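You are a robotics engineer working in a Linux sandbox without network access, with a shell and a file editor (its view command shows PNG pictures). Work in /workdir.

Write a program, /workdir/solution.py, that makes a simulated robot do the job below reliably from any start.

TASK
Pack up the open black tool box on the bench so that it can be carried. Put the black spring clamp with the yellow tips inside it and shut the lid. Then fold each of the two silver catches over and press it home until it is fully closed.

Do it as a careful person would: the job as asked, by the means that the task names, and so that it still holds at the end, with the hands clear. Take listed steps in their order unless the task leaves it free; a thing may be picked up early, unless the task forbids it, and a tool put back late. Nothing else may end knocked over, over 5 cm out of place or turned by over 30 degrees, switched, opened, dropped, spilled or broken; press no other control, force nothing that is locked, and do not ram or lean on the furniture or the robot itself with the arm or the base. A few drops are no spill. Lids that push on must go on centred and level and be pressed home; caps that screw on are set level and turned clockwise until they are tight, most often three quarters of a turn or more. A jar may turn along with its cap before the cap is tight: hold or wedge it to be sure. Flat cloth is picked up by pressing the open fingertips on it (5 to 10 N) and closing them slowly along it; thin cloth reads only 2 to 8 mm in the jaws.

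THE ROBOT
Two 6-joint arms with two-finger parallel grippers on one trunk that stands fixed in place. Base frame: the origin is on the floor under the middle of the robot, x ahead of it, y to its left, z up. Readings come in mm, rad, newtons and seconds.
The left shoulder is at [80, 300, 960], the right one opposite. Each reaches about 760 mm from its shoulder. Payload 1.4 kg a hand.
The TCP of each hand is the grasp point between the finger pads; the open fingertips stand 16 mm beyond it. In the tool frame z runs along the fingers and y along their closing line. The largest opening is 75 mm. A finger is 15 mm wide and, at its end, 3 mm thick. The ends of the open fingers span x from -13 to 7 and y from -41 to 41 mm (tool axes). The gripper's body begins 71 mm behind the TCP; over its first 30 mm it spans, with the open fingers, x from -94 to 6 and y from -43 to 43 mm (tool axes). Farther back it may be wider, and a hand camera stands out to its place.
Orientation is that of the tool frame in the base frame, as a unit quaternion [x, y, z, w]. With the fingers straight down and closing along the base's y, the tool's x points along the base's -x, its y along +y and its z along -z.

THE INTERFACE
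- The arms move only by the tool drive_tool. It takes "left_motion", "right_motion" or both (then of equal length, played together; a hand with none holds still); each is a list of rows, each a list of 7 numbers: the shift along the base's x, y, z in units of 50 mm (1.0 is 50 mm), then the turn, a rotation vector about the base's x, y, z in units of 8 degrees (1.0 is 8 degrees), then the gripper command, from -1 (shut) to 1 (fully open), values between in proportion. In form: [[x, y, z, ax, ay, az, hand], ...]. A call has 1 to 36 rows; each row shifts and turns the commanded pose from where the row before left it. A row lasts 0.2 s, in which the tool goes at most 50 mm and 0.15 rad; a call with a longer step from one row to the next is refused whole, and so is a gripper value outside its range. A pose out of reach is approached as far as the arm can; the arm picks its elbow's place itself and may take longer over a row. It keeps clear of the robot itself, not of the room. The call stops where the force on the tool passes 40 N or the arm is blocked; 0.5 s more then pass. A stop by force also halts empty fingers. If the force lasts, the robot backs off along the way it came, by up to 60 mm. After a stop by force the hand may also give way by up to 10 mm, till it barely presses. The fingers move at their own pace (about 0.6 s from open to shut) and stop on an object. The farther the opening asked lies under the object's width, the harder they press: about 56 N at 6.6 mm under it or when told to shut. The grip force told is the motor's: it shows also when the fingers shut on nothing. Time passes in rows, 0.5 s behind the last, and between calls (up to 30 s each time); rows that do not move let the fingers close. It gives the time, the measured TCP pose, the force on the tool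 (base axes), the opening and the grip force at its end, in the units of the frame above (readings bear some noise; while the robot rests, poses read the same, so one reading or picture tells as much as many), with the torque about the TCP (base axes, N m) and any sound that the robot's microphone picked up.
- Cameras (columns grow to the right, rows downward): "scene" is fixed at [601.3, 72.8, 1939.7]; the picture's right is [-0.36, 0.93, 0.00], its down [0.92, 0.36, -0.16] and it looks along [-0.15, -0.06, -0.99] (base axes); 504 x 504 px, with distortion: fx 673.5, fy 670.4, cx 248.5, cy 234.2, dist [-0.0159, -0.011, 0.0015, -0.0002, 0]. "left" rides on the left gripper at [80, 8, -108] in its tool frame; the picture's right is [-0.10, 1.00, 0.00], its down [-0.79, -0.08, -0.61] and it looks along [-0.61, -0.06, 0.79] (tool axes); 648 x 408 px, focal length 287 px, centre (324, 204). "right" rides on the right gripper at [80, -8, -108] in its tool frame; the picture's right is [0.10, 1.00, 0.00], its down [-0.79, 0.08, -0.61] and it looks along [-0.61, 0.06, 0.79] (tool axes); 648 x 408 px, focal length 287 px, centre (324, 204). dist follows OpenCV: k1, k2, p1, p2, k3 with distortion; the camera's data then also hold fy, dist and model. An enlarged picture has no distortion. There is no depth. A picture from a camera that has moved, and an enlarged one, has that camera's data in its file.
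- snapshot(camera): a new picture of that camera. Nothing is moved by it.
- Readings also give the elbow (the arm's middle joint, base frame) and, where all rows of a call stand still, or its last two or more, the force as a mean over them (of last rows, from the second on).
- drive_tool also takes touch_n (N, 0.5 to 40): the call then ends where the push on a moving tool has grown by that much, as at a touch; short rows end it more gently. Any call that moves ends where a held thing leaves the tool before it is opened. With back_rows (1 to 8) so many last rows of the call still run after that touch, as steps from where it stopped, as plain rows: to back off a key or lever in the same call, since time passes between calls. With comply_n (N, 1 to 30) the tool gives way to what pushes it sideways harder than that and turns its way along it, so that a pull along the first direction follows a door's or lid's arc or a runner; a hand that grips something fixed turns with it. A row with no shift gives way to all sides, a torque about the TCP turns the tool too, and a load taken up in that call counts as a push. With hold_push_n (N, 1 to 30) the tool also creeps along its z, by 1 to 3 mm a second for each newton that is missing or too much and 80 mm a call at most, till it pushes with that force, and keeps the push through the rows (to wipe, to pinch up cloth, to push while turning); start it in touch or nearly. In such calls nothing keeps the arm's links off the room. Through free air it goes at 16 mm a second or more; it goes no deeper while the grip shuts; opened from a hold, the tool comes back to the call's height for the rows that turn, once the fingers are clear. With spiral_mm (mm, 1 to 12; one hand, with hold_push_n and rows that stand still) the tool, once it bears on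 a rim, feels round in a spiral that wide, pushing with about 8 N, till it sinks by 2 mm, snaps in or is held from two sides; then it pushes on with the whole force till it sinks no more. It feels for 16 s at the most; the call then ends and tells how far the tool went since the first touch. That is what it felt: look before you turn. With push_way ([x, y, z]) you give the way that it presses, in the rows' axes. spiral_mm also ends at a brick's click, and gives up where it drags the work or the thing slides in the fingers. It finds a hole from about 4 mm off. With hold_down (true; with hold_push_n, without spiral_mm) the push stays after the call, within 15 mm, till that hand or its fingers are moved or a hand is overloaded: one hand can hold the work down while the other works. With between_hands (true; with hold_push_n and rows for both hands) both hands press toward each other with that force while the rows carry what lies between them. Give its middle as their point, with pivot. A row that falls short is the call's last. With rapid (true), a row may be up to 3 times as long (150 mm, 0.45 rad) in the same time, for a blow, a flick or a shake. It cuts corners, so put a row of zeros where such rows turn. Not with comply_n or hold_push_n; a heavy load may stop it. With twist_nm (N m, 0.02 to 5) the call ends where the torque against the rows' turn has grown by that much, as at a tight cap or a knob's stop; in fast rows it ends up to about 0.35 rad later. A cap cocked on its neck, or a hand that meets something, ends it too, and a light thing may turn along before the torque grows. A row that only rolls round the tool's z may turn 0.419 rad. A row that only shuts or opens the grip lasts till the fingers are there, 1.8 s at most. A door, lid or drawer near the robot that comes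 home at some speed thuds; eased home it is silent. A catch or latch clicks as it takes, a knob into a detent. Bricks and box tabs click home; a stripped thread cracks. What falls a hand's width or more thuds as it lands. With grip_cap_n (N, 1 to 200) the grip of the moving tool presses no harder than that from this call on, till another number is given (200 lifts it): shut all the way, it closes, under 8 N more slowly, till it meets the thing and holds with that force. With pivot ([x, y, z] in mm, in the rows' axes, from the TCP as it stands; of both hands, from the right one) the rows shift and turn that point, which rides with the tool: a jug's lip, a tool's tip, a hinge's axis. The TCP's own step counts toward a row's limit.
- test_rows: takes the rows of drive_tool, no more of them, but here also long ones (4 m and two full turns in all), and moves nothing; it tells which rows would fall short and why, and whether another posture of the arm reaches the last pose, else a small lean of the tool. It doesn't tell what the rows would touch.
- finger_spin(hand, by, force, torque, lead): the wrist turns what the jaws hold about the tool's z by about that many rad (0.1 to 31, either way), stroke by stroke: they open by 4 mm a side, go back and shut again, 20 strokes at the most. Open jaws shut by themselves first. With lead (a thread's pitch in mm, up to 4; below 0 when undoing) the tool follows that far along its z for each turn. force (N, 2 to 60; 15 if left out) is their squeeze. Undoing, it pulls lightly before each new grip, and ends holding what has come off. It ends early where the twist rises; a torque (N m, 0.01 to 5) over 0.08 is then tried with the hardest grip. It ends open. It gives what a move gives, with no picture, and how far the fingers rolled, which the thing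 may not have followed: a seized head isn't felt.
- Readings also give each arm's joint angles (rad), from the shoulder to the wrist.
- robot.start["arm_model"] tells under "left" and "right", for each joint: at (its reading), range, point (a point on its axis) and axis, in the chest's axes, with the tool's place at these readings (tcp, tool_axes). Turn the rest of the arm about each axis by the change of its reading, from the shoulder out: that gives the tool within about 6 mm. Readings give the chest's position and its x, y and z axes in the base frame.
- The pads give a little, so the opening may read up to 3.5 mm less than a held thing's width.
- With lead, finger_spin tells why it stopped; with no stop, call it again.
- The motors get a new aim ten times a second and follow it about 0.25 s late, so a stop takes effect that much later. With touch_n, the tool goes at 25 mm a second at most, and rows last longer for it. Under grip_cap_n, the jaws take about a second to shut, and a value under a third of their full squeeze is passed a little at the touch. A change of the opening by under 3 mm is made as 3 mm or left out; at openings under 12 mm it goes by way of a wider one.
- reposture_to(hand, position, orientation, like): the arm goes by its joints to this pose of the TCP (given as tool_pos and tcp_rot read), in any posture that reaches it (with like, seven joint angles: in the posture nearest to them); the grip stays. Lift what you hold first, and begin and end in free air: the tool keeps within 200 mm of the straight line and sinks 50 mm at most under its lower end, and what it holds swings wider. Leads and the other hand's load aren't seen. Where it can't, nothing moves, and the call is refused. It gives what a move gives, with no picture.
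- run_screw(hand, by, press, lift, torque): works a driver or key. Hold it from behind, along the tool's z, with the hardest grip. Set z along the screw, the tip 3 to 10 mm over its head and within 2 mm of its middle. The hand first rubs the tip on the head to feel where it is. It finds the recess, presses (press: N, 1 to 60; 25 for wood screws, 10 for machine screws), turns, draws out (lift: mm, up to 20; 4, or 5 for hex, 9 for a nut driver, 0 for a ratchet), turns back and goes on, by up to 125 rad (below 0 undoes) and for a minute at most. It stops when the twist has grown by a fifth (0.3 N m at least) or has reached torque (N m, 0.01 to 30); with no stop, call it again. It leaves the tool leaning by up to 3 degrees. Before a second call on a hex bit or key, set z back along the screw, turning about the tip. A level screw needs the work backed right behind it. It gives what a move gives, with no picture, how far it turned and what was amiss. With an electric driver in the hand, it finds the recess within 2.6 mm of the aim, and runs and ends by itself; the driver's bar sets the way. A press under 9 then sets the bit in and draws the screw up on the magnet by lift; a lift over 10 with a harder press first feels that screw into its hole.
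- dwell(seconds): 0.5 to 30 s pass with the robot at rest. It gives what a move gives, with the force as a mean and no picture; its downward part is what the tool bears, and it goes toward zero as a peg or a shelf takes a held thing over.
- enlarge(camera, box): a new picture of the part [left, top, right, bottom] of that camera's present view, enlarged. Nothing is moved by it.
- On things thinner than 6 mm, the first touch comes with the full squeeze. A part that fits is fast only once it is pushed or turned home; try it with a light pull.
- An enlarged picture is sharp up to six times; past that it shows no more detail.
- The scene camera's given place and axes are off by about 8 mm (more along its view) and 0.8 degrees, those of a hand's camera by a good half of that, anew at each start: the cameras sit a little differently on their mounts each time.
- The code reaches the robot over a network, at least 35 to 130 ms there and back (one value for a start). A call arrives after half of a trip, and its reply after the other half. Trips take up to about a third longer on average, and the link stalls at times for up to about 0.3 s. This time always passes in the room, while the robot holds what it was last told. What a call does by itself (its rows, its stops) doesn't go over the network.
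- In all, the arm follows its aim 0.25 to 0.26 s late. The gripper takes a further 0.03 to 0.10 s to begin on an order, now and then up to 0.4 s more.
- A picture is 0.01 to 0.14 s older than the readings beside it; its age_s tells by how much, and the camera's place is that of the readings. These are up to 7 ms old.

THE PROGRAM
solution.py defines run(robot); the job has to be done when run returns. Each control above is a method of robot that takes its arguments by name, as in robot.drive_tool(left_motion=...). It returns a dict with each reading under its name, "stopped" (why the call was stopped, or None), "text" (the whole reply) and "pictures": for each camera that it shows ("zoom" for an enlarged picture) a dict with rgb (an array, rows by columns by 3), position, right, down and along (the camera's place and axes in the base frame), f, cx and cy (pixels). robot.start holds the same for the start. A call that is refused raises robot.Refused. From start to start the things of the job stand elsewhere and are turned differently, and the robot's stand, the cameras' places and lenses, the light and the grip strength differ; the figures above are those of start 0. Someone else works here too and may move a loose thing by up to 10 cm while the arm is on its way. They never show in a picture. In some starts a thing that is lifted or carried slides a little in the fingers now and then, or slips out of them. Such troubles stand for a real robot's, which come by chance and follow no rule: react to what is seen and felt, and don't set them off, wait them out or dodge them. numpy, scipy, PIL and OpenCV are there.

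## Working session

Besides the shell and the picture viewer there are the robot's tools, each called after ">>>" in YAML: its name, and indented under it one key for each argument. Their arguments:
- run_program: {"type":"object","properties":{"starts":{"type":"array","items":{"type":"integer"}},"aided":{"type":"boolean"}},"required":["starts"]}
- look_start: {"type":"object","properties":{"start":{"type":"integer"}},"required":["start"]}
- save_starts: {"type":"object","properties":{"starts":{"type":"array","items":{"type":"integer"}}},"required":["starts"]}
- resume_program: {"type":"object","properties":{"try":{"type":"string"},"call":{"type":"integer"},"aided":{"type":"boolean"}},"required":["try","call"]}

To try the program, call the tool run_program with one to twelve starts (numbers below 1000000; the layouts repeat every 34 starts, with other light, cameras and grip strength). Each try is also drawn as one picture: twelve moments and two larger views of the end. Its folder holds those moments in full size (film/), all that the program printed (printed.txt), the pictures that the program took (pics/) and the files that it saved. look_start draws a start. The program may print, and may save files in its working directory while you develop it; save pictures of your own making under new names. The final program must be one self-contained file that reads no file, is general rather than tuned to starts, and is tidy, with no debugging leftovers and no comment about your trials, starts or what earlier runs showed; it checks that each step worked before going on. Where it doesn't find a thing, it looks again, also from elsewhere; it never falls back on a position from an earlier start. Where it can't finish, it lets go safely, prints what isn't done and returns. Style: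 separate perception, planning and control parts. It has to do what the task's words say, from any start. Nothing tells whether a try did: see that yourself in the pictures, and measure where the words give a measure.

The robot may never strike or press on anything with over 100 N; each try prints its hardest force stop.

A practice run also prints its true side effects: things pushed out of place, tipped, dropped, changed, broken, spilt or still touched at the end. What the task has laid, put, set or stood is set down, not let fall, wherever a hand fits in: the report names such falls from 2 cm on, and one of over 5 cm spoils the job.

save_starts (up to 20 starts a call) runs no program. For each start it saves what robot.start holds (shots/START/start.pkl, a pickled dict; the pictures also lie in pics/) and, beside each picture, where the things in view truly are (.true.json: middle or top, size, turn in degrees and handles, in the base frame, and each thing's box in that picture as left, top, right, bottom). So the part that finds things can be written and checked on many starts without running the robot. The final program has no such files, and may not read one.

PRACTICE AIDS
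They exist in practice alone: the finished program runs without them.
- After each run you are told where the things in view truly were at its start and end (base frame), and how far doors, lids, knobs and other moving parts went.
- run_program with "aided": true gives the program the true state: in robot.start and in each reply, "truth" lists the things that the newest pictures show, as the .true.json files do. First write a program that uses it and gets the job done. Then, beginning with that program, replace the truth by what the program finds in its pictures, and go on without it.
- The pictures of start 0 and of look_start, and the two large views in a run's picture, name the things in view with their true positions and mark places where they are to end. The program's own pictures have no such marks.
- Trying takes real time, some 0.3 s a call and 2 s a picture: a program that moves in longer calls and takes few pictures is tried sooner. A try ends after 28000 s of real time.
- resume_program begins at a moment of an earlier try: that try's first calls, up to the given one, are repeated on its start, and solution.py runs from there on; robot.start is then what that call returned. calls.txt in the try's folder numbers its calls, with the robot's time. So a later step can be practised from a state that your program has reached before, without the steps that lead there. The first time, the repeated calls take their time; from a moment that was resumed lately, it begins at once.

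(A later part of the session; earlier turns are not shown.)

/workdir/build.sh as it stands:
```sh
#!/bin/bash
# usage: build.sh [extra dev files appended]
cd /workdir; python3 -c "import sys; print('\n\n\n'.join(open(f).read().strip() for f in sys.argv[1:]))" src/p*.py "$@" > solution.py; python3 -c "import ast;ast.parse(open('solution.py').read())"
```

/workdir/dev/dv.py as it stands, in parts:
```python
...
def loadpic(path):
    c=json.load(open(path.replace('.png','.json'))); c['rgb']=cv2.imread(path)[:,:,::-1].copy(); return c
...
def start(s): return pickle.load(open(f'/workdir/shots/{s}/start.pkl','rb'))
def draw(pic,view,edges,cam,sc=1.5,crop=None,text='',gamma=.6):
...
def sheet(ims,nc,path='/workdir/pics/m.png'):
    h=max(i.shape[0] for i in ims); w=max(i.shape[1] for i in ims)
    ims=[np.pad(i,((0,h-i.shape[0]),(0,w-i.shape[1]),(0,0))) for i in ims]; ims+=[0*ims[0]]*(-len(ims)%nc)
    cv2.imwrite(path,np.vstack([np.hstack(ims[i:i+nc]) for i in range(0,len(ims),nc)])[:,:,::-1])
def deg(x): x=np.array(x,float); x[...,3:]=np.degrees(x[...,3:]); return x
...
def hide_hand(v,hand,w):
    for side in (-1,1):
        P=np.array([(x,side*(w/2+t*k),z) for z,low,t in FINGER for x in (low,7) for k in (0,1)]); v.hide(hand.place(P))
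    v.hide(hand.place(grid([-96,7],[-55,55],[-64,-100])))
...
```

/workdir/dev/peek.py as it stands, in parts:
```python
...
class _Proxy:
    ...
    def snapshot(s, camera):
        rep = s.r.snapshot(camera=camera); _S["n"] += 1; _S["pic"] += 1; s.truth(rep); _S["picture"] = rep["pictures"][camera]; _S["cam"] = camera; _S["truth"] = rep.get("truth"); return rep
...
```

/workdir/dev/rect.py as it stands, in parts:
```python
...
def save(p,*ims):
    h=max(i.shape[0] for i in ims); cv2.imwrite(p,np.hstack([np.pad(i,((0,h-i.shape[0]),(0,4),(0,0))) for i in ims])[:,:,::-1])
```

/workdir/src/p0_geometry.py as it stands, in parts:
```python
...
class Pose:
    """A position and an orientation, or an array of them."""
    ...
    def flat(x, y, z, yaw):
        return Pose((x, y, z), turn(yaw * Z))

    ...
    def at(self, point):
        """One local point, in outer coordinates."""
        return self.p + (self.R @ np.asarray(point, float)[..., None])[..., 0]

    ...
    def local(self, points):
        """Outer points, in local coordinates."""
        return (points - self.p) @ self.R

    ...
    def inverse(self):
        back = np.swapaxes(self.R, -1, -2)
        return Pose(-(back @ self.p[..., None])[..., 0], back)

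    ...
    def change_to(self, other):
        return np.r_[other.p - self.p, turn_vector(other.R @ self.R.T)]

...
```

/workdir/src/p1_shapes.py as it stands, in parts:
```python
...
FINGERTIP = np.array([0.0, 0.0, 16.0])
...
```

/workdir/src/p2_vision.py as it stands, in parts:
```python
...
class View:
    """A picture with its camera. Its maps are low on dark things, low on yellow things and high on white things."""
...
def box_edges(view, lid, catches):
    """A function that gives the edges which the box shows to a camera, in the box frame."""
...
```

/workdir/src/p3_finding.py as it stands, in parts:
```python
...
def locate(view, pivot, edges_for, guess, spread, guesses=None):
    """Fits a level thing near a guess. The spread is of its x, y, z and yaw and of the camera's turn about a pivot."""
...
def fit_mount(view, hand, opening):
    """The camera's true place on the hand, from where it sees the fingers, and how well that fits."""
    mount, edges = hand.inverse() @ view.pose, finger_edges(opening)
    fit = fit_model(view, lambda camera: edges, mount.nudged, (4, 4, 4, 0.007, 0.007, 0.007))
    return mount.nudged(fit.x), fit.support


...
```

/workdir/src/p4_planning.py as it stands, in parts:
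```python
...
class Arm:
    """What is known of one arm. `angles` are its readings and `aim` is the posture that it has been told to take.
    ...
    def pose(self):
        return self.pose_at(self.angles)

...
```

View /workdir/runs/038_start210/film.png

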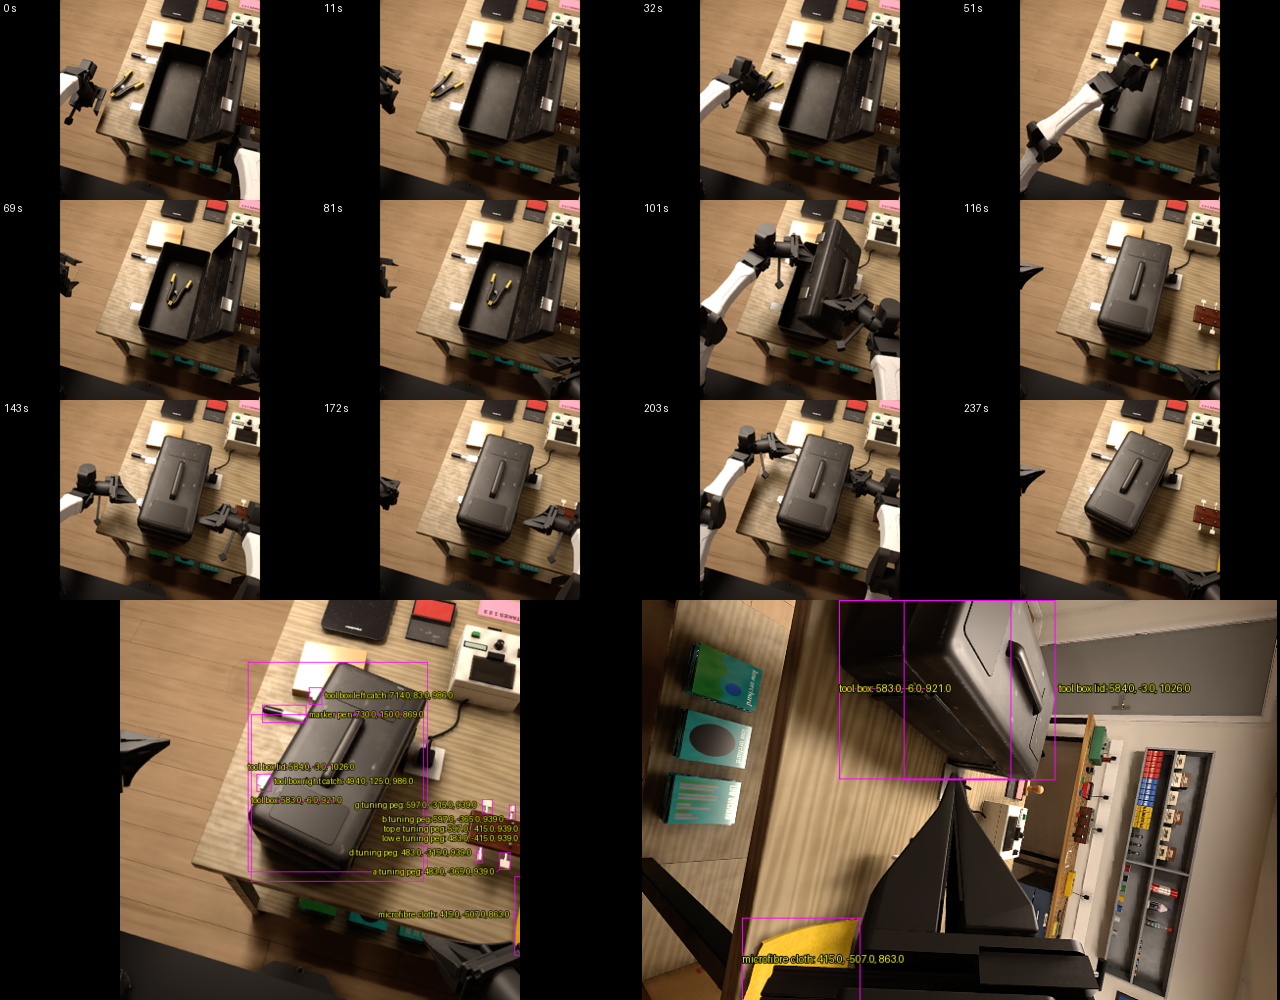

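```bash
cd /workdir && python3 -c "
from PIL import Image
a=Image.open('runs/038_start210/film/10_203s.png');b=Image.open('runs/038_start210/film/11_237s.png');print(a.size)
w,h=a.size
im=Image.new('RGB',(2*800,800));im.paste(a.resize((800,800),Image.LANCZOS),(0,0));im.paste(b.resize((800,800),Image.LANCZOS),(800,0));im.save('/tmp/v.png')"; cat dev/log.py | head -70; cat dev/ch.py
```

```text
(640, 400)


# ---- development logging (never in the final file)
import pickle as _pk, time as _tm, traceback as _tb
np.set_printoptions(precision=1, suppress=True, linewidth=220)
_F = open("dbg.txt", "w"); _LOG = []; _CALLS = []; _T = {}; _S = {"n": 0, "pic": 0}
def _w(*a): print(*a, file=_F, flush=True)
def _deg(x): x = np.array(x, float); x[..., 3:] = np.degrees(x[..., 3:]); return x
class _Proxy:
    def __init__(s, r): s.r = r; s.start = r.start; s.Refused = r.Refused; s.truth(r.start)
    def truth(s, rep):
        for t in rep.get("truth") or []: _T[t["name"]] = t
    def drive_tool(s, **k):
        rep = s.r.drive_tool(**k); _S["n"] += 1; _S["rep"] = rep
        extra = [l for l in rep["text"].split("\n") if l and not l.startswith(("left_", "right_", "chest", "clock", "truth"))]
        extra = [l for l in extra if "joints allow" not in l and "stops so far" not in l]
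        if extra: _w("   !! call", _S["n"], extra)
        _CALLS.append(dict(n=_S["n"], rows=k, rep={a: b for a, b in rep.items() if a not in ("pictures", "truth")}))
        return rep
    def snapshot(s, camera):
        rep = s.r.snapshot(camera=camera); _S["n"] += 1; _S["pic"] += 1; s.truth(rep); _S["picture"] = rep["pictures"][camera]; _S["cam"] = camera; _S["truth"] = rep.get("truth"); return rep
    def __getattr__(s, n): return getattr(s.r, n)
def _state(room):
    return dict(box=room.box and (room.box.p, room.box.R), clamp=room.clamp and (room.clamp.p, room.clamp.R), lid=room.lid, catches=list(room.catches), litter=room.litter,
                arms=[{k: ((v.p, v.R) if isinstance(v, Pose) else np.copy(v)) for k, v in a.__dict__.items() if k not in ("kinematics", "side")} for a in room.arms])
def _true(room):
    out = ""
    if "tool box" in _T:
        tb = Pose.flat(*_T["tool box"]["centre"][:2], 860, 0); out += f"TRUE box {tb.p[:2]} {_T['tool box'].get('yaw')}"
        out += " " + str([_T[n].get("now") for n in ("tool box lid", "tool box right catch", "tool box left catch") if n in _T])
        if "spring clamp" in _T and room.clamp is not None:
            t = _T["spring clamp"]; c = Pose.flat(*t["handles"][0][:2], 860, np.radians(t["yaw"])) @ Pose((43, 0, 0))
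            out += f" clamp err {_deg((tb.inverse() @ c).change_to(room.box.inverse() @ room.clamp))[[0, 1, 5]]}"
    return out
_locate, _fitm = locate, fit_model
def fit_model(*a, **k):
    f = _fitm(*a, **k); _S.setdefault("fits", []).append((round(float(f.support), 2), f.count, round(f.merit))); return f
def _eye(name):
    f = getattr(Eyes, name)
    def g(self, *a, **k):
        before = _state(self.room); sp = self.scene_pose; _S["fits"] = []; arm = a[0] if a and isinstance(a[0], Arm) else None; h = arm and arm.pose; t = _tm.process_time()
        r = f(self, *a, **k)
        if arm:
            m = arm.kinematics.forward(arm.angles).inverse() @ View(_S["picture"]).pose; d = np.linalg.norm(np.abs(m.p) - [80, 8, 108])
        if name != "held_pose": show = r
        else: show = r and _deg(a[1].change_to(r))
        if name == "sight_box": show = f"{r} lid {self.room.lid}"
        _w(f"  [{_S['n']}/p{_S['pic']}] {name} {arm.side if arm else ''} -> {show}", sorted(_S["fits"], key=lambda f: -f[2])[:3], f"hand+={_deg(h.change_to(arm.pose))}" if arm else "", _true(self.room), f"{_tm.process_time() - t:.1f}s")
        _LOG.append(dict(name=name, n=_S["pic"], side=arm and arm.side, pic=_S["picture"], before=before, after=_state(self.room), scene=sp and (sp.p, sp.R), truth=_S["truth"], args=[(x.p, x.R) if isinstance(x, Pose) else x for x in a if not isinstance(x, Arm)]))
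        return r
    setattr(Eyes, name, g)
for _n in [n for n, v in Eyes.__dict__.items() if callable(v) and n not in ("__init__", "picture", "view", "check_mount")]: _eye(_n)
def _step(name):
    f = getattr(Packer, name)
    def g(self, *a, **k):
        _w(f"[{_S['n']}] {name}", *[x.side if isinstance(x, Arm) else x for x in a if isinstance(x, (Arm, int))])
        try: return f(self, *a, **k)
        except Exception as e: _w(f"  raised in {name}: {e!r}"); raise
    setattr(Packer, name, g)
for _n in [n for n, v in Packer.__dict__.items() if callable(v) and n not in ("__init__", "persist", "stand_off", "go_to_lookout", "press", "home_in", "look_at_clamp", "check_hold")]: _step(_n)
_follow, _grip, _drive, _press, _pg, _pl = Rig.follow, Rig.set_grip, Rig.play, Rig.press, plan_grasp, Packer.lay_clamp
def _fol(self, arm, postures, speed, *a, **k):
    _follow(self, arm, postures, speed, *a, **k); e = _deg(arm.pose_at(postures[-1]).change_to(arm.pose))
    _w(f"    [{_S['n']}] follow {arm.side[0]} at {self.room.box.local(arm.pose.p).round()} err {e[:3]} {np.linalg.norm(e[3:]):.1f}d F {np.round(_S['rep'][arm.side + '_force'])} w {arm.opening:.0f}", "touch" if k.get("touching") else "")
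def _gr(self, arm, opening, *a, **k): _grip(self, arm, opening, *a, **k); _w(f"    [{_S['n']}] grip {arm.side[0]} {opening:.0f} -> {arm.opening:.1f}")
def _dr(self, ways, *a, **k):
    try: _drive(self, ways, *a, **k)
    finally: _CALLS[-1]["aims"] = {a.side: a.aim.copy() for a in self.room.arms}; _CALLS[-1]["press"] = _S.get("press")
    if _S.get("press"): _w(f"     [{_S['n']}] press", *[f"{a.side[0]} {self.room.box.local(a.pose.at(FINGERTIP))} F {np.round(_S['rep'][a.side + '_force'])} off {np.linalg.norm(a.kinematics.forward(a.aim).p - a.kinematics.forward(a.angles).p):.0f}" for a in ways])
def _pr(self, ways, *a, **k):
import sys,glob,re
import numpy as np
rows=[]
for d in sorted(sum([glob.glob(f'/workdir/runs/{a}*') for a in sys.argv[1:]],[])):
    t=open(d+'/dbg.txt').read()
    for blk in re.split(r'\n(?=\[\d+\] (?:close_catch|stand_clear))',t)[1:]:
        if 'close_catch' not in blk.split('\n')[0]: continue
        i=blk.split('\n')[0][-1]
        hs=[[float(x) for x in m.split()] for m in re.findall(r'sight_box left.*?hand\+=\[(.*?)\]',blk)]
        P=[([float(x) for x in a.split()],[float(x) for x in b.split()]) for a,b in re.findall(r'press l \[(.*?)\] F \[(.*?)\]',blk)]
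        if len(P)<3: print(d[-12:],i,'no press','click' in blk); continue
        k=min(range(len(P)),key=lambda k:P[k][0][1]); ax=re.search(r'press axes \[(.*?)\]',blk)[1]
        print(d.split('/')[-1][4:].ljust(9),i,'K' if 'click' in blk else '-','first',np.round(P[0][0]),'deep',np.round(P[k][0]),'F',P[k][1],'dz2',hs[-1][2],'rx',hs[-1][3],'ax',ax)
```

View /tmp/v.png

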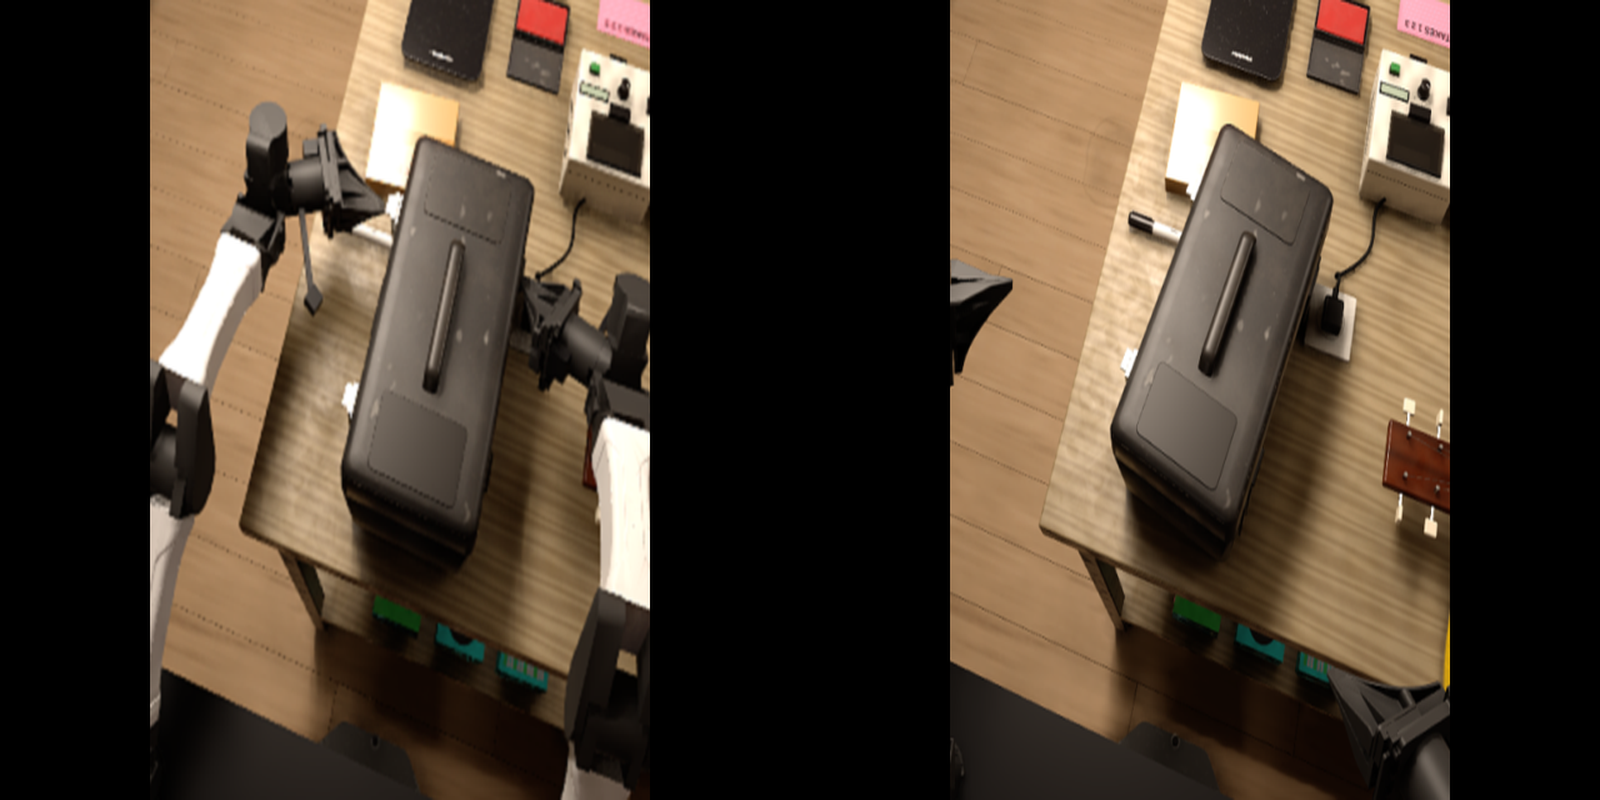

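```bash
cd /workdir && cat > dev/probe.py <<'E'
import numpy as np
from scipy.spatial.transform import Rotation
def run(robot):
    s = robot.start
    for side in ("left", "right"):
        R = Rotation.from_quat(s[side + "_tcp_rot"]).as_matrix()
        print(side, "tip", np.round(np.array(s[side + "_tool_pos"]) + 16 * R[:, 2]), "z", np.round(R[:, 2], 2), "F", s[side + "_force"], "T", s[side + "_wrist_torque"])
    print([l for l in s["text"].split("\n") if l and not l.startswith(("left_", "right_", "chest", "truth"))])
    for cam in ("scene", "right", "left"):
        r = robot.snapshot(camera=cam)
        if cam == "scene":
            for t in r.get("truth") or []:
                if t["name"].startswith("tool box"): print(t["name"], t["centre"], t.get("yaw"), t.get("now"))
E
cp dev/probe.py solution.py
```

```text
(no output)
```

>>> resume_program:
  try: "038_start210"
  call: 106
  aided: true

```text
start 210: the program ran to its end; ended at 218 s after 3 calls; force stops 0; side effects: tool box lid is still touched; tool box catch left is still touched; picture: runs/039_start210/film.png
truly, at the start (base frame, mm): spring clamp middle [545.0, 176.0, 872.0], turned 148.0 degrees; tool box middle [570.0, -35.0, 921.0], turned 180.0 degrees; tool box lid middle [570.0, -209.0, 1079.0], turned to 105.0 degrees (shut 0.0, open 105.0); tool box left catch middle [682.0, 105.0, 939.0], turned to 100.0 degrees (shut 0.0, open 100.0); tool box right catch middle [458.0, 105.0, 939.0], turned to 100.0 degrees (shut 0.0, open 100.0); a tuning peg middle [483.0, -365.0, 939.0], turned to -0.0 degrees (shut -180.0, open 180.0); low e tuning peg middle [483.0, -415.0, 939.0], turned to -180.0 degrees (shut -180.0, open 180.0); microfibre cloth middle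 [415.0, -507.0, 863.0], its own corners [[487.0, -587.0, 863.0], [494.0, -440.0, 866.0], [347.0, -430.0, 866.0], [340.0, -577.0, 864.0]], 100% lying open; g tuning peg middle [597.0, -315.0, 939.0], turned to 0.0 degrees (shut -180.0, open 180.0); b tuning peg middle [597.0, -365.0, 939.0], turned to -90.0 degrees (shut -180.0, open 180.0); top e tuning peg middle [597.0, -415.0, 939.0], turned to 0.0 degrees (shut -180.0, open 180.0); cork neck rest middle [540.0, -580.0, 893.0], turned 90.0 degrees; marker pen middle [730.0, 150.0, 869.0], turned 90.0 degrees
truly, at the end (base frame, mm): tool box middle [585.0, -24.0, 921.0], turned 175.0 degrees; tool box lid middle [585.0, -21.0, 1026.0], turned to -0.0 degrees (shut 0.0, open 105.0); tool box left catch middle [707.0, 79.0, 986.0], turned to 2.8 degrees (shut 0.0, open 100.0); tool box right catch middle [484.0, 99.0, 986.0], turned to 0.0 degrees (shut 0.0, open 100.0); label printer plug middle [700.0, -180.0, 872.0], turned 90.0 degrees; marker pen middle [730.0, 150.0, 869.0], turned 90.0 degrees; label printer cord middle [804.0, -214.0, 869.0]; cd mailer middle [870.0, 90.0, 875.0], turned 94.0 degrees; top e tuning peg middle [597.0, -415.0, 939.0], turned to 0.0 degrees (shut -180.0, open 180.0); label printer lid middle [931.0, -280.0, 948.0], turned to -0.0 degrees (shut 0.0, open 95.0); low e tuning peg middle [483.0, -415.0, 939.0], turned to -180.0 degrees (shut -180.0, open 180.0); label printer middle [995.0, -280.0, 901.0], turned 90.0 degrees; label printer text dial middle [1005.0, -285.0, 952.0], turned to 0.0 degrees (shut 0.0, open 110.0); label printer print key middle [1025.0, -228.0, 947.0], slid to -0.0 (shut 0.0, open 3.0); label printer power switch middle [1000.0, -340.0, 948.0],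 turned to -7.0 degrees (shut -7.0, open 7.0); postal scale middle [1110.0, 70.0, 869.0], turned 90.0 degrees
truly, parts that move: tool box lid turns from 0 (shut) to 105 (open) degrees: 105 at the start, -0 to 105 on the way, -0 at the end; tool box left catch turns from 0 (shut) to 100 (open) degrees: 100 at the start, 2.8 to 100 on the way, 2.8 at the end; tool box right catch turns from 0 (shut) to 100 (open) degrees: 100 at the start, -0 to 100 on the way, 0 at the end; a tuning peg turns from -180 (shut) to 180 (open) degrees: -0 at the start, -0 to -0 on the way, -0 at the end; low e tuning peg turns from -180 (shut) to 180 (open) degrees: -180 at the start, -180 to -180 on the way, -180 at the end; g tuning peg turns from -180 (shut) to 180 (open) degrees: 0 at the start, 0 to 0 on the way, 0 at the end; b tuning peg turns from -180 (shut) to 180 (open) degrees: -90 at the start, -90 to -90 on the way, -90 at the end; top e tuning peg turns from -180 (shut) to 180 (open) degrees: 0 at the start, 0 to 0 on the way, 0 at the end
left tip [ 693.   73. 1009.] z [ 0.49 -0.86 -0.1 ] F [5.4, 14.5, -1.0] T [0.03, 0.06, 0.02]
right tip [ 665. -134. 1008.] z [ 0.3   0.93 -0.2 ] F [6.8, -15.4, -1.6] T [-0.01, 0.15, 0.05]
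['clock: 217.4', "left joints allow a turn about the tool's z of: [3.316, -0.698]", "right joints allow a turn about the tool's z of: [1.571, -0.175]"]
tool box [585.0, -24.0, 921.0] 175.0 None
tool box lid [585.0, -21.0, 1026.0] None -0.0
tool box left catch [707.0, 79.0, 986.0] None 2.8
tool box right catch [484.0, 99.0, 986.0] None 0.0
```

>>> resume_program:
  try: "038_start210"
  call: 108
  aided: true

```text
start 210: the program ran to its end; ended at 221 s after 3 calls; force stops 0; side effects: tool box lid is still touched; picture: runs/040_start210/film.png
truly, at the start (base frame, mm): spring clamp middle [545.0, 176.0, 872.0], turned 148.0 degrees; tool box middle [570.0, -35.0, 921.0], turned 180.0 degrees; tool box lid middle [570.0, -209.0, 1079.0], turned to 105.0 degrees (shut 0.0, open 105.0); tool box left catch middle [682.0, 105.0, 939.0], turned to 100.0 degrees (shut 0.0, open 100.0); tool box right catch middle [458.0, 105.0, 939.0], turned to 100.0 degrees (shut 0.0, open 100.0); a tuning peg middle [483.0, -365.0, 939.0], turned to -0.0 degrees (shut -180.0, open 180.0); low e tuning peg middle [483.0, -415.0, 939.0], turned to -180.0 degrees (shut -180.0, open 180.0); microfibre cloth middle [415.0, -507.0, 863.0], its own corners [[487.0, -587.0, 863.0], [494.0, -440.0, 866.0], [347.0, -430.0, 866.0], [340.0, -577.0, 864.0]], 100% lying open; g tuning peg middle [597.0, -315.0, 939.0], turned to 0.0 degrees (shut -180.0, open 180.0); b tuning peg middle [597.0, -365.0, 939.0], turned to -90.0 degrees (shut -180.0, open 180.0); top e tuning peg middle [597.0, -415.0, 939.0], turned to 0.0 degrees (shut -180.0, open 180.0); cork neck rest middle [540.0, -580.0, 893.0], turned 90.0 degrees; marker pen middle [730.0, 150.0, 869.0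], turned 90.0 degrees
truly, at the end (base frame, mm): tool box middle [583.0, -6.0, 921.0], turned 169.0 degrees; tool box lid middle [584.0, -3.0, 1026.0], turned to -0.0 degrees (shut 0.0, open 105.0); tool box left catch middle [714.0, 83.0, 986.0], turned to 0.0 degrees (shut 0.0, open 100.0); tool box right catch middle [494.0, 125.0, 986.0], turned to 0.0 degrees (shut 0.0, open 100.0); label printer plug middle [700.0, -180.0, 872.0], turned 90.0 degrees; marker pen middle [730.0, 150.0, 869.0], turned 90.0 degrees; label printer cord middle [804.0, -214.0, 869.0]; cd mailer middle [870.0, 90.0, 875.0], turned 94.0 degrees; top e tuning peg middle [597.0, -415.0, 939.0], turned to 0.0 degrees (shut -180.0, open 180.0); label printer lid middle [931.0, -280.0, 948.0], turned to -0.0 degrees (shut 0.0, open 95.0); low e tuning peg middle [483.0, -415.0, 939.0], turned to -180.0 degrees (shut -180.0, open 180.0); label printer middle [995.0, -280.0, 901.0], turned 90.0 degrees; label printer text dial middle [1005.0, -285.0, 952.0], turned to 0.0 degrees (shut 0.0, open 110.0); label printer print key middle [1025.0, -228.0, 947.0], slid to -0.0 (shut 0.0, open 3.0); label printer power switch middle [1000.0, -340.0, 948.0], turned to -7.0 degrees (shut -7.0, open 7.0)
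truly, parts that move: tool box lid turns from 0 (shut) to 105 (open) degrees: 105 at the start, -0 to 105 on the way, -0 at the end; tool box left catch turns from 0 (shut) to 100 (open) degrees: 100 at the start, -0 to 100 on the way, 0 at the end; tool box right catch turns from 0 (shut) to 100 (open) degrees: 100 at the start, 0 to 100 on the way, 0 at the end; a tuning peg turns from -180 (shut) to 180 (open) degrees: -0 at the start, -0 to -0 on the way, -0 at the end; low e tuning peg turns from -180 (shut) to 180 (open) degrees: -180 at the start, -180 to -180 on the way, -180 at the end; g tuning peg turns from -180 (shut) to 180 (open) degrees: 0 at the start, 0 to 0 on the way, 0 at the end; b tuning peg turns from -180 (shut) to 180 (open) degrees: -90 at the start, -90 to -90 on the way, -90 at the end; top e tuning peg turns from -180 (shut) to 180 (open) degrees: 0 at the start, 0 to 0 on the way, 0 at the end
left tip [ 675.   80. 1016.] z [ 0.43 -0.9  -0.09] F [1.6, 0.5, -1.4] T [-0.02, -0.05, 0.04]
right tip [ 659. -134. 1014.] z [ 0.27  0.94 -0.19] F [-4.6, -0.6, -0.8] T [-0.02, 0.1, -0.09]
['clock: 220.2', "left joints allow a turn about the tool's z of: [3.316, -0.698]", "right joints allow a turn about the tool's z of: [1.571, -0.175]", 'stops so far: 1']
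tool box [583.0, -6.0, 921.0] 169.0 None
tool box lid [584.0, -3.0, 1026.0] None -0.0
tool box left catch [714.0, 83.0, 986.0] None 0.0
tool box right catch [494.0, 125.0, 986.0] None 0.0
```

```bash
cd /workdir && ./build.sh && md5sum solution.py; ls runs/039_start210/pics; python3 -c "
from PIL import Image; import glob
fs=sorted(glob.glob('runs/039_start210/pics/*.png'))[-3:]; print(fs)
im=Image.new('RGB',(1300,920))
for f,p in zip(fs,[(0,410),(0,0),(650,0)]): im.paste(Image.open(f),p)
im.save('/tmp/v.png')"; grep -h "press l" runs/037_start138/dbg.txt | cut -c1-170; cat dev/peek.py
```

```text
6d91320b59f1d6016fa4e73e0ff6c0f2  solution.py
136_scene.json
136_scene.png
137_right.json
137_right.png
138_left.json
138_left.png
['runs/039_start210/pics/136_scene.png', 'runs/039_start210/pics/137_right.png', 'runs/039_start210/pics/138_left.png']
     [70] press l [-113.5  129.9  137.9] F [ 4.  2. -1.] off 5 r [-112.6 -114.7  147.2] F [ 5. -2. -1.] off 4
     [71] press l [-115.8  124.5  139.2] F [ 3.  0. -0.] off 4 r [-117.2 -109.9  147.2] F [-0. -0. -1.] off 4
     [72] press l [-118.1  120.9  138.3] F [-1.  0. -1.] off 3 r [-117.3 -105.6  151.9] F [-4.  0. -1.] off 2
     [73] press l [-117.8  119.8  138.3] F [-1.  4. -1.] off 6 r [-116.4 -102.6  152.7] F [ 2. -4.  1.] off 5
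     [74] press l [-116.3  117.8  137.8] F [-2.  5. -1.] off 9 r [-115.7 -101.8  152.5] F [ 1. -5.  2.] off 9
     [75] press l [-114.9  116.8  137.6] F [-2.  9. -0.] off 13 r [-114.9 -101.   152.2] F [-2. -5.  1.] off 14
     [76] press l [-114.7  117.   137.6] F [-5.  6. -3.] off 13 r [-114.9 -100.3  152.1] F [-1. -9.  2.] off 19
     [77] press l [-114.4  116.5  137.8] F [-2. 10. -1.] off 17 r [-114.6 -100.2  151.9] F [-3. -8.  1.] off 22
     [78] press l [-113.4  116.2  137.7] F [-3. 12. -2.] off 20 r [-114.3  -99.3  151.7] F [ -2. -12.   3.] off 26
     [79] press l [-112.9  115.9  137.8] F [-2. 13. -2.] off 25 r [-113.7  -98.4  151.6] F [ -2. -13.   3.] off 31
     [80] press l [-112.7  115.4  137.9] F [-2. 14. -4.] off 30 r [-113.5  -98.   151.6] F [ -5. -15.   2.] off 36
     [81] press l [-111.3  115.   138. ] F [-0. 17. -2.] off 35 r [-112.   -96.8  151.6] F [  2. -19.   3.] off 41
     [82] press l [-111.6  114.5  138.1] F [-1. 18. -3.] off 39 r [-112.   -96.4  151.5] F [  2. -20.   4.] off 45
     [83] press l [-111.7  114.   138.2] F [ 1. 20. -4.] off 44 r [-112.3  -96.1  151.2] F [  3. -22.   4.] off 50
     [84] press l [-111.7  111.7  138.6] F [ 2. 21. -2.] off 48 r [-112.4  -95.9  151.1] F [  2. -23.   5.] off 53
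     [85] press l [-115.   131.   137.7] F [ 0. -1. -1.] off 3 r [-115.2 -115.4  149.1] F [-6.  3. -2.] off 2
     [108] press l [110.2 122.4 138.5] F [ 9.  2. -0.] off 6 r [ 102.9 -105.4  142.9] F [-6. -1.  0.] off 5
     [109] press l [108.6 119.7 138.1] F [-4.  2. -2.] off 15 r [ 104.1 -102.8  143.9] F [-8. -4. -1.] off 15
     [110] press l [108.6 118.6 138. ] F [-3.  5. -2.] off 26 r [ 106.5 -101.8  144.6] F [-10.  -5.  -2.] off 21
     [111] press l [108.7 116.9 137.9] F [-10.   7.  -2.] off 37 r [ 106.9 -100.1  145.1] F [-8. -8. -2.] off 35
     [112] press l [109.7 116.  138.2] F [ 1.  9. -1.] off 49 r [108.  -99.1 145.5] F [-10. -11.  -1.] off 47
     [113] press l [110.  114.7 138.3] F [-8. 10. -1.] off 61 r [109.2 -98.  145.7] F [-10. -12.  -1.] off 58
     [114] press l [110.3 113.5 138.5] F [-9. 14. -3.] off 73 r [109.8 -97.4 146.3] F [ -4. -13.   1.] off 65
     [115] press l [112.3 111.6 138.4] F [-6. 16. -2.] off 85 r [113.  -96.2 146.7] F [ -0. -15.   2.] off 81
     [116] press l [112.  110.6 138.7] F [-8. 17. -2.] off 95 r [112.9 -94.8 147. ] F [ -2. -18.   1.] off 96
     [118] press l [114.7 121.  139.2] F [-0. -1. -2.] off 11 r [ 109.7 -106.   146.1] F [-1. -1.  1.] off 15


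# ---- development logging (never in the final file)
import pickle as _pk, time as _tm, traceback as _tb
np.set_printoptions(precision=1, suppress=True, linewidth=220)
_F = open("dbg.txt", "w"); _LOG = []; _CALLS = []; _T = {}; _S = {"n": 0, "pic": 0}
def _w(*a): print(*a, file=_F, flush=True)
def _deg(x): x = np.array(x, float); x[..., 3:] = np.degrees(x[..., 3:]); return x
class _Proxy:
    def __init__(s, r): s.r = r; s.start = r.start; s.Refused = r.Refused; s.truth(r.start)
    def truth(s, rep):
        for t in rep.get("truth") or []: _T[t["name"]] = t
    def drive_tool(s, **k):
        rep = s.r.drive_tool(**k); _S["n"] += 1; _S["rep"] = rep
        extra = [l for l in rep["text"].split("\n") if l and not l.startswith(("left_", "right_", "chest", "clock", "truth"))]
        extra = [l for l in extra if "joints allow" not in l and "stops so far" not in l]
        if extra: _w("   !! call", _S["n"], extra)
        _CALLS.append(dict(n=_S["n"], rows=k, rep={a: b for a, b in rep.items() if a not in ("pictures", "truth")}))
        return rep
    def snapshot(s, camera):
        rep = s.r.snapshot(camera=camera); _S["n"] += 1; _S["pic"] += 1; s.truth(rep); _S["picture"] = rep["pictures"][camera]; _S["cam"] = camera; _S["truth"] = rep.get("truth"); return rep
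    def __getattr__(s, n): return getattr(s.r, n)
def _state(room):
    return dict(box=room.box and (room.box.p, room.box.R), clamp=room.clamp and (room.clamp.p, room.clamp.R), lid=room.lid, catches=list(room.catches), litter=room.litter,
                arms=[{k: ((v.p, v.R) if isinstance(v, Pose) else np.copy(v)) for k, v in a.__dict__.items() if k not in ("kinematics", "side")} for a in room.arms])
def _true(room):
    out = ""
    if "tool box" in _T:
        tb = Pose.flat(*_T["tool box"]["centre"][:2], 860, 0); out += f"TRUE box {tb.p[:2]} {_T['tool box'].get('yaw')}"
        out += " " + str([_T[n].get("now") for n in ("tool box lid", "tool box right catch", "tool box left catch") if n in _T])
        if "spring clamp" in _T and room.clamp is not None:
            t = _T["spring clamp"]; c = Pose.flat(*t["handles"][0][:2], 860, np.radians(t["yaw"])) @ Pose((43, 0, 0))
            out += f" clamp err {_deg((tb.inverse() @ c).change_to(room.box.inverse() @ room.clamp))[[0, 1, 5]]}"
    return out
_locate, _fitm = locate, fit_model
def fit_model(*a, **k):
    f = _fitm(*a, **k); _S.setdefault("fits", []).append((round(float(f.support), 2), f.count, round(f.merit))); return f
def _eye(name):
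    f = getattr(Eyes, name)
    def g(self, *a, **k):
        before = _state(self.room); sp = self.scene_pose; _S["fits"] = []; arm = a[0] if a and isinstance(a[0], Arm) else None; h = arm and arm.pose; t = _tm.process_time()
        r = f(self, *a, **k)
        if arm:
            m = arm.kinematics.forward(arm.angles).inverse() @ View(_S["picture"]).pose; d = np.linalg.norm(np.abs(m.p) - [80, 8, 108])
        if name != "held_pose": show = r
        else: show = r and _deg(a[1].change_to(r))
        if name == "sight_box": show = f"{r} lid {self.room.lid}"
        _w(f"  [{_S['n']}/p{_S['pic']}] {name} {arm.side if arm else ''} -> {show}", sorted(_S["fits"], key=lambda f: -f[2])[:3], f"hand+={_deg(h.change_to(arm.pose))}" if arm else "", _true(self.room), f"{_tm.process_time() - t:.1f}s")
        _LOG.append(dict(name=name, n=_S["pic"], side=arm and arm.side, pic=_S["picture"], before=before, after=_state(self.room), scene=sp and (sp.p, sp.R), truth=_S["truth"], args=[(x.p, x.R) if isinstance(x, Pose) else x for x in a if not isinstance(x, Arm)]))
        return r
    setattr(Eyes, name, g)
for _n in [n for n, v in Eyes.__dict__.items() if callable(v) and n not in ("__init__", "picture", "view", "check_mount")]: _eye(_n)
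def _step(name):
    f = getattr(Packer, name)
    def g(self, *a, **k):
        _w(f"[{_S['n']}] {name}", *[x.side if isinstance(x, Arm) else x for x in a if isinstance(x, (Arm, int))])
        try: return f(self, *a, **k)
        except Exception as e: _w(f"  raised in {name}: {e!r}"); raise
    setattr(Packer, name, g)
for _n in [n for n, v in Packer.__dict__.items() if callable(v) and n not in ("__init__", "persist", "stand_off", "go_to_lookout", "press", "home_in", "look_at_clamp", "check_hold")]: _step(_n)
_follow, _grip, _drive, _press, _pg, _pl = Rig.follow, Rig.set_grip, Rig.play, Rig.press, plan_grasp, Packer.lay_clamp
def _fol(self, arm, postures, speed, *a, **k):
    _follow(self, arm, postures, speed, *a, **k); e = _deg(arm.pose_at(postures[-1]).change_to(arm.pose))
    _w(f"    [{_S['n']}] follow {arm.side[0]} at {self.room.box.local(arm.pose.p).round()} err {e[:3]} {np.linalg.norm(e[3:]):.1f}d F {np.round(_S['rep'][arm.side + '_force'])} w {arm.opening:.0f}", "touch" if k.get("touching") else "")
def _gr(self, arm, opening, *a, **k): _grip(self, arm, opening, *a, **k); _w(f"    [{_S['n']}] grip {arm.side[0]} {opening:.0f} -> {arm.opening:.1f}")
def _dr(self, ways, *a, **k):
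    try: _drive(self, ways, *a, **k)
    finally: _CALLS[-1]["aims"] = {a.side: a.aim.copy() for a in self.room.arms}; _CALLS[-1]["press"] = _S.get("press")
    if _S.get("press"): _w(f"     [{_S['n']}] press", *[f"{a.side[0]} {self.room.box.local(a.pose.at(FINGERTIP))} F {np.round(_S['rep'][a.side + '_force'])} off {np.linalg.norm(a.kinematics.forward(a.aim).p - a.kinematics.forward(a.angles).p):.0f}" for a in ways])
def _pr(self, ways, *a, **k):
    _S["press"] = True; _w("    press axes", *[(a.pose.R[:, 2] * 100).round() for a in ways])
    try: return _press(self, ways, *a, **k)
    finally: _S["press"] = False
def plan_grasp(room, arm, *a):
    g = _pg(room, arm, *a); _w("    grasp site", g.held.inverse().p[:2].round(), "lean", round(np.degrees(np.arcsin(g.snug.R[2, 1]))), "tilt", round(np.degrees(np.arccos(-g.snug.R[2, 2]))), "clamp", room.box.local(room.clamp.p), round(np.degrees(room.clamp.yaw)), "litter", len(room.litter)); return g
Rig.follow, Rig.set_grip, Rig.play, Rig.press = _fol, _gr, _dr, _pr
_run = run
def run(robot):
    try: _run(_Proxy(robot))
    except Exception: _w(_tb.format_exc()); print(_tb.format_exc()[-600:])
    finally: _pk.dump((robot.start, _LOG), open("log.pkl", "wb")); _pk.dump(_CALLS, open("calls.pkl", "wb"))

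_bb = Packer.back_box
def _peek(self, *a):
    arm = self.left; saved = arm.shift.copy(), arm.wrist_error.copy()
    self.eyes.sight_box(arm, 5.01); arm.shift, arm.wrist_error = saved
    _bb(self, *a)
Packer.back_box = _peek
```

View /tmp/v.png

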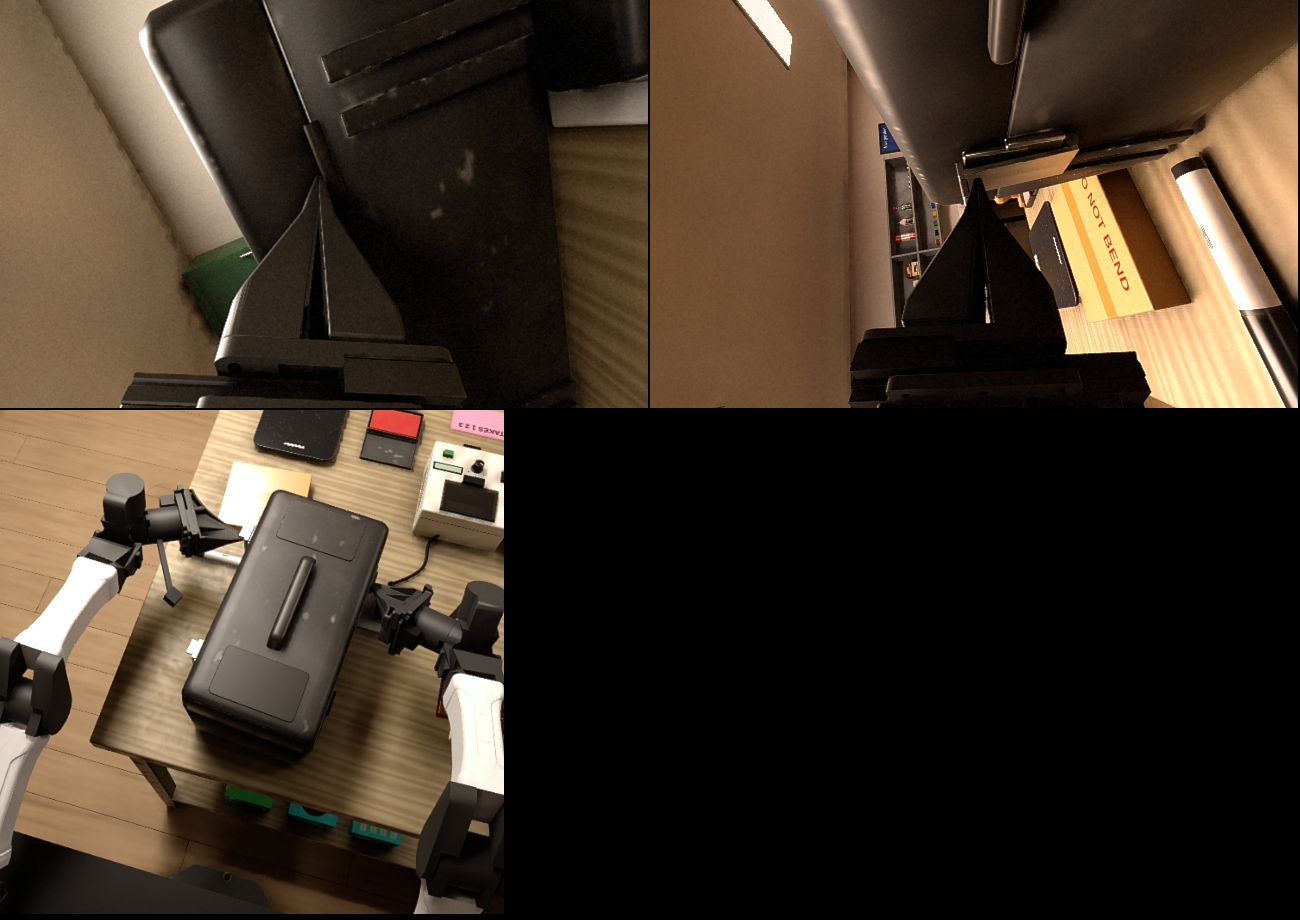

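```bash
cd /workdir/dev && export OMP_NUM_THREADS=1 && cat ../runs/039_start210/pics/137_right.json | head -c 900; echo; cat ../runs/038_start210/pics/000_right.json | head -c 700; echo; cat dv.py | head -60
```

```text
{"position": [699.1, -277.2, 1014.4], "right": [-0.2813, -0.1152, -0.9527], "down": [-0.9063, -0.2943, 0.3033], "along": [-0.3154, 0.9487, -0.0216], "f": 287.1, "cx": 324.0, "cy": 204.0, "age_s": 0.019}
{"position": [225.3, -308.3, 990.5], "right": [-0.0961, 0.9953, 0.0098], "down": [0.7835, 0.0696, 0.6175], "along": [0.6139, 0.0671, -0.7865], "f": 287.1, "cx": 324.0, "cy": 204.0, "age_s": 0.029}
import glob,json,pickle,time
exec(''.join(open(f).read() for f in sorted(glob.glob('/workdir/src/p*.py'))))
np.set_printoptions(precision=1,suppress=True,linewidth=200)
def loadpic(path):
    c=json.load(open(path.replace('.png','.json'))); c['rgb']=cv2.imread(path)[:,:,::-1].copy(); return c
def things(s): return {x['name']:x for x in json.load(open(f'/workdir/shots/{s}/pics/000_scene.true.json'))['things']}
def start(s): return pickle.load(open(f'/workdir/shots/{s}/start.pkl','rb'))
def draw(pic,view,edges,cam,sc=1.5,crop=None,text='',gamma=.6):
    im=cv2.resize((255*(pic['rgb']/255.)**gamma).astype(np.uint8),None,fx=sc,fy=sc,interpolation=cv2.INTER_CUBIC)
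    px=view.project(edges.points,cam); ok=view.shows(px); e=edges[ok]; px=px[ok]
    if len(px):
      off,st=edge_offsets(view,e,px,e.normals(view,cam),3)
      for p,o,s in zip(px,off,st):
        cv2.circle(im,tuple(np.round(((p+.5)*sc-.5)*16).astype(int).tolist()),18,(0,255,0) if abs(o)<1.5 and s>.2 else (255,0,0),-1,cv2.LINE_AA,4)
    if crop is not None:
        x0,y0,x1,y1=[int(c*sc) for c in crop]; im=np.pad(im,((600,600),(600,600),(0,0)))[y0+600:y1+600,x0+600:x1+600].copy()
    cv2.putText(im,text,(4,14),0,.45,(0,255,255)); return im
def sheet(ims,nc,path='/workdir/pics/m.png'):
    h=max(i.shape[0] for i in ims); w=max(i.shape[1] for i in ims)
    ims=[np.pad(i,((0,h-i.shape[0]),(0,w-i.shape[1]),(0,0))) for i in ims]; ims+=[0*ims[0]]*(-len(ims)%nc)
    cv2.imwrite(path,np.vstack([np.hstack(ims[i:i+nc]) for i in range(0,len(ims),nc)])[:,:,::-1])
def deg(x): x=np.array(x,float); x[...,3:]=np.degrees(x[...,3:]); return x
def loadlog(d):
    st,LOG=pickle.load(open(f'/workdir/runs/{d}/log.pkl','rb')); return st,LOG
def tr(e,name):
    for t in e['truth'] or []:
        if t['name']==name: return t
def true_box(st): return Pose((*tr(st,'tool box')['centre'][:2],860.))
def mounts(st,LOG):
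    M={}
    for side in ('left','right'):
        fs=[]
        for e in LOG:
            if e['side']==side and e['w']>70:
                v=View(e['pic']); m=Pose(*e['pose']).inverse()@v.pose; ed=finger_edges(e['w'])
                fs.append(fit_model(v,lambda c:ed,m.nudged,[4,4,4,.007,.007,.007]))
        if fs:
            best=sorted(fs,key=lambda f:-f.support)[:3]; M[side]=(m.nudged(np.mean([f.x for f in best],0)),fs)
    return M
def hide_hand(v,hand,w):
    for side in (-1,1):
        P=np.array([(x,side*(w/2+t*k),z) for z,low,t in FINGER for x in (low,7) for k in (0,1)]); v.hide(hand.place(P))
    v.hide(hand.place(grid([-96,7],[-55,55],[-64,-100])))
def restore(st,state):
    arms=[Arm(st,'left'),Arm(st,'right')]; room=Room(arms,state['box'] and Pose(*state['box'])); room.clamp=state['clamp'] and Pose(*state['clamp']); room.lid=state['lid']; room.catches=list(state['catches']); room.litter=state['litter']
    for a,d in zip(arms,state['arms']):
        for k,v in d.items(): setattr(a,k,Pose(*v) if isinstance(v,tuple) else (v if v.ndim else v.item()))
    return room
def replay(st,e,when='after'):
    room=restore(st,e[when]); eyes=Eyes.__new__(Eyes); eyes.room=room; eyes.scene_pose=e['scene'] and Pose(*e['scene']); eyes.picture=lambda c:e['pic']
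    arm=e['side'] and room.arms[e['side']=='right']; return room,eyes,arm
def overlay(st,e,sc=1,crop=None):
    room,eyes,arm=replay(st,e); v=eyes.view(arm); cam=room.box.inverse()@v.pose; ed=[box_edges(v,room.lid,room.catches)(cam).placed(room.box)]
    if room.clamp: ed.append(clamp_edges(v)(room.clamp.inverse()@v.pose).placed(room.clamp))
    if arm:
        full=View(e['pic'],v.pose); ed=Edges.join(ed); ed=ed[v.shows(v.project(ed.points))]; ed=[ed,finger_edges(arm.opening).placed(arm.pose)]; v=full
    return draw(e['pic'],v,Edges.join(ed),v.pose,sc,crop,f"p{e['n']} {e['name']} {e['side']}")
def show(run,ns,nc=2,sc=1.1):
    st,LOG=loadlog(run); sheet([overlay(st,e,sc) for n in ns for e in LOG if e['n']==n],nc)
```

```bash
cd /workdir/dev && export OMP_NUM_THREADS=1 && cat > /tmp/r210.py <<'E'
from dv import *
st=start(210%34)
nominal={s:Arm(st,s).mount for s in ('left','right')}
box=Pose.flat(585,-24,860,np.radians(-5)); ims=[]
for side,f,catches in (('right','137_right',[0,3]),('left','138_left',[0,3])):
    p0=loadpic(f'../runs/038_start210/pics/000_{side}.png'); v0=View(p0); h0=v0.pose@nominal[side].inverse()
    mount,sup=fit_mount(v0,h0,75); print(side,'mount',deg(nominal[side].change_to(mount)),sup)
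    p=loadpic(f'../runs/039_start210/pics/{f}.png'); hand=View(p).pose@nominal[side].inverse()
    v=View(p,hand@mount); hide_hand(v,hand,0)
    seen=locate(v,hand.p,box_edges(v,0.,catches),box,15*np.array([1,1,.7,.001,.003,.003,.003]))
    true=box@seen.pose.inverse()@Pose(hand.p,seen.twist@hand.R)
    print(' support',seen.support,seen.count,'read tip',hand.at(FINGERTIP),'true tip',true.at(FINGERTIP),'in box',box.local(true.at(FINGERTIP)))
    v=View(p,true@mount); hide_hand(v,true,0); cam=box.inverse()@v.pose
    ims.append(draw(p,v,box_edges(v,0.,catches)(cam),cam,1.1))
sheet(ims,2,'/tmp/v.png')
E
PYTHONPATH=.:$PYTHONPATH python3 /tmp/r210.py
```

```text
right mount [-2.1  3.3  7.6  0.1  0.  -0.2] 0.9688309038059992
 support 0.7575795464031945 53 read tip [ 662.8 -134.4 1007.4] true tip [ 675.5 -140.4  991.5] in box [ 100.3 -108.   131.5]
left mount [ 5.2 -1.1  0.8  0.1  0.  -0. ] 0.979379721145635
 support 0.7532120822560634 74 read tip [ 692.5   71.7 1009.4] true tip [ 708.8   85.6 1007.2] in box [113.8 120.  147.2]
```

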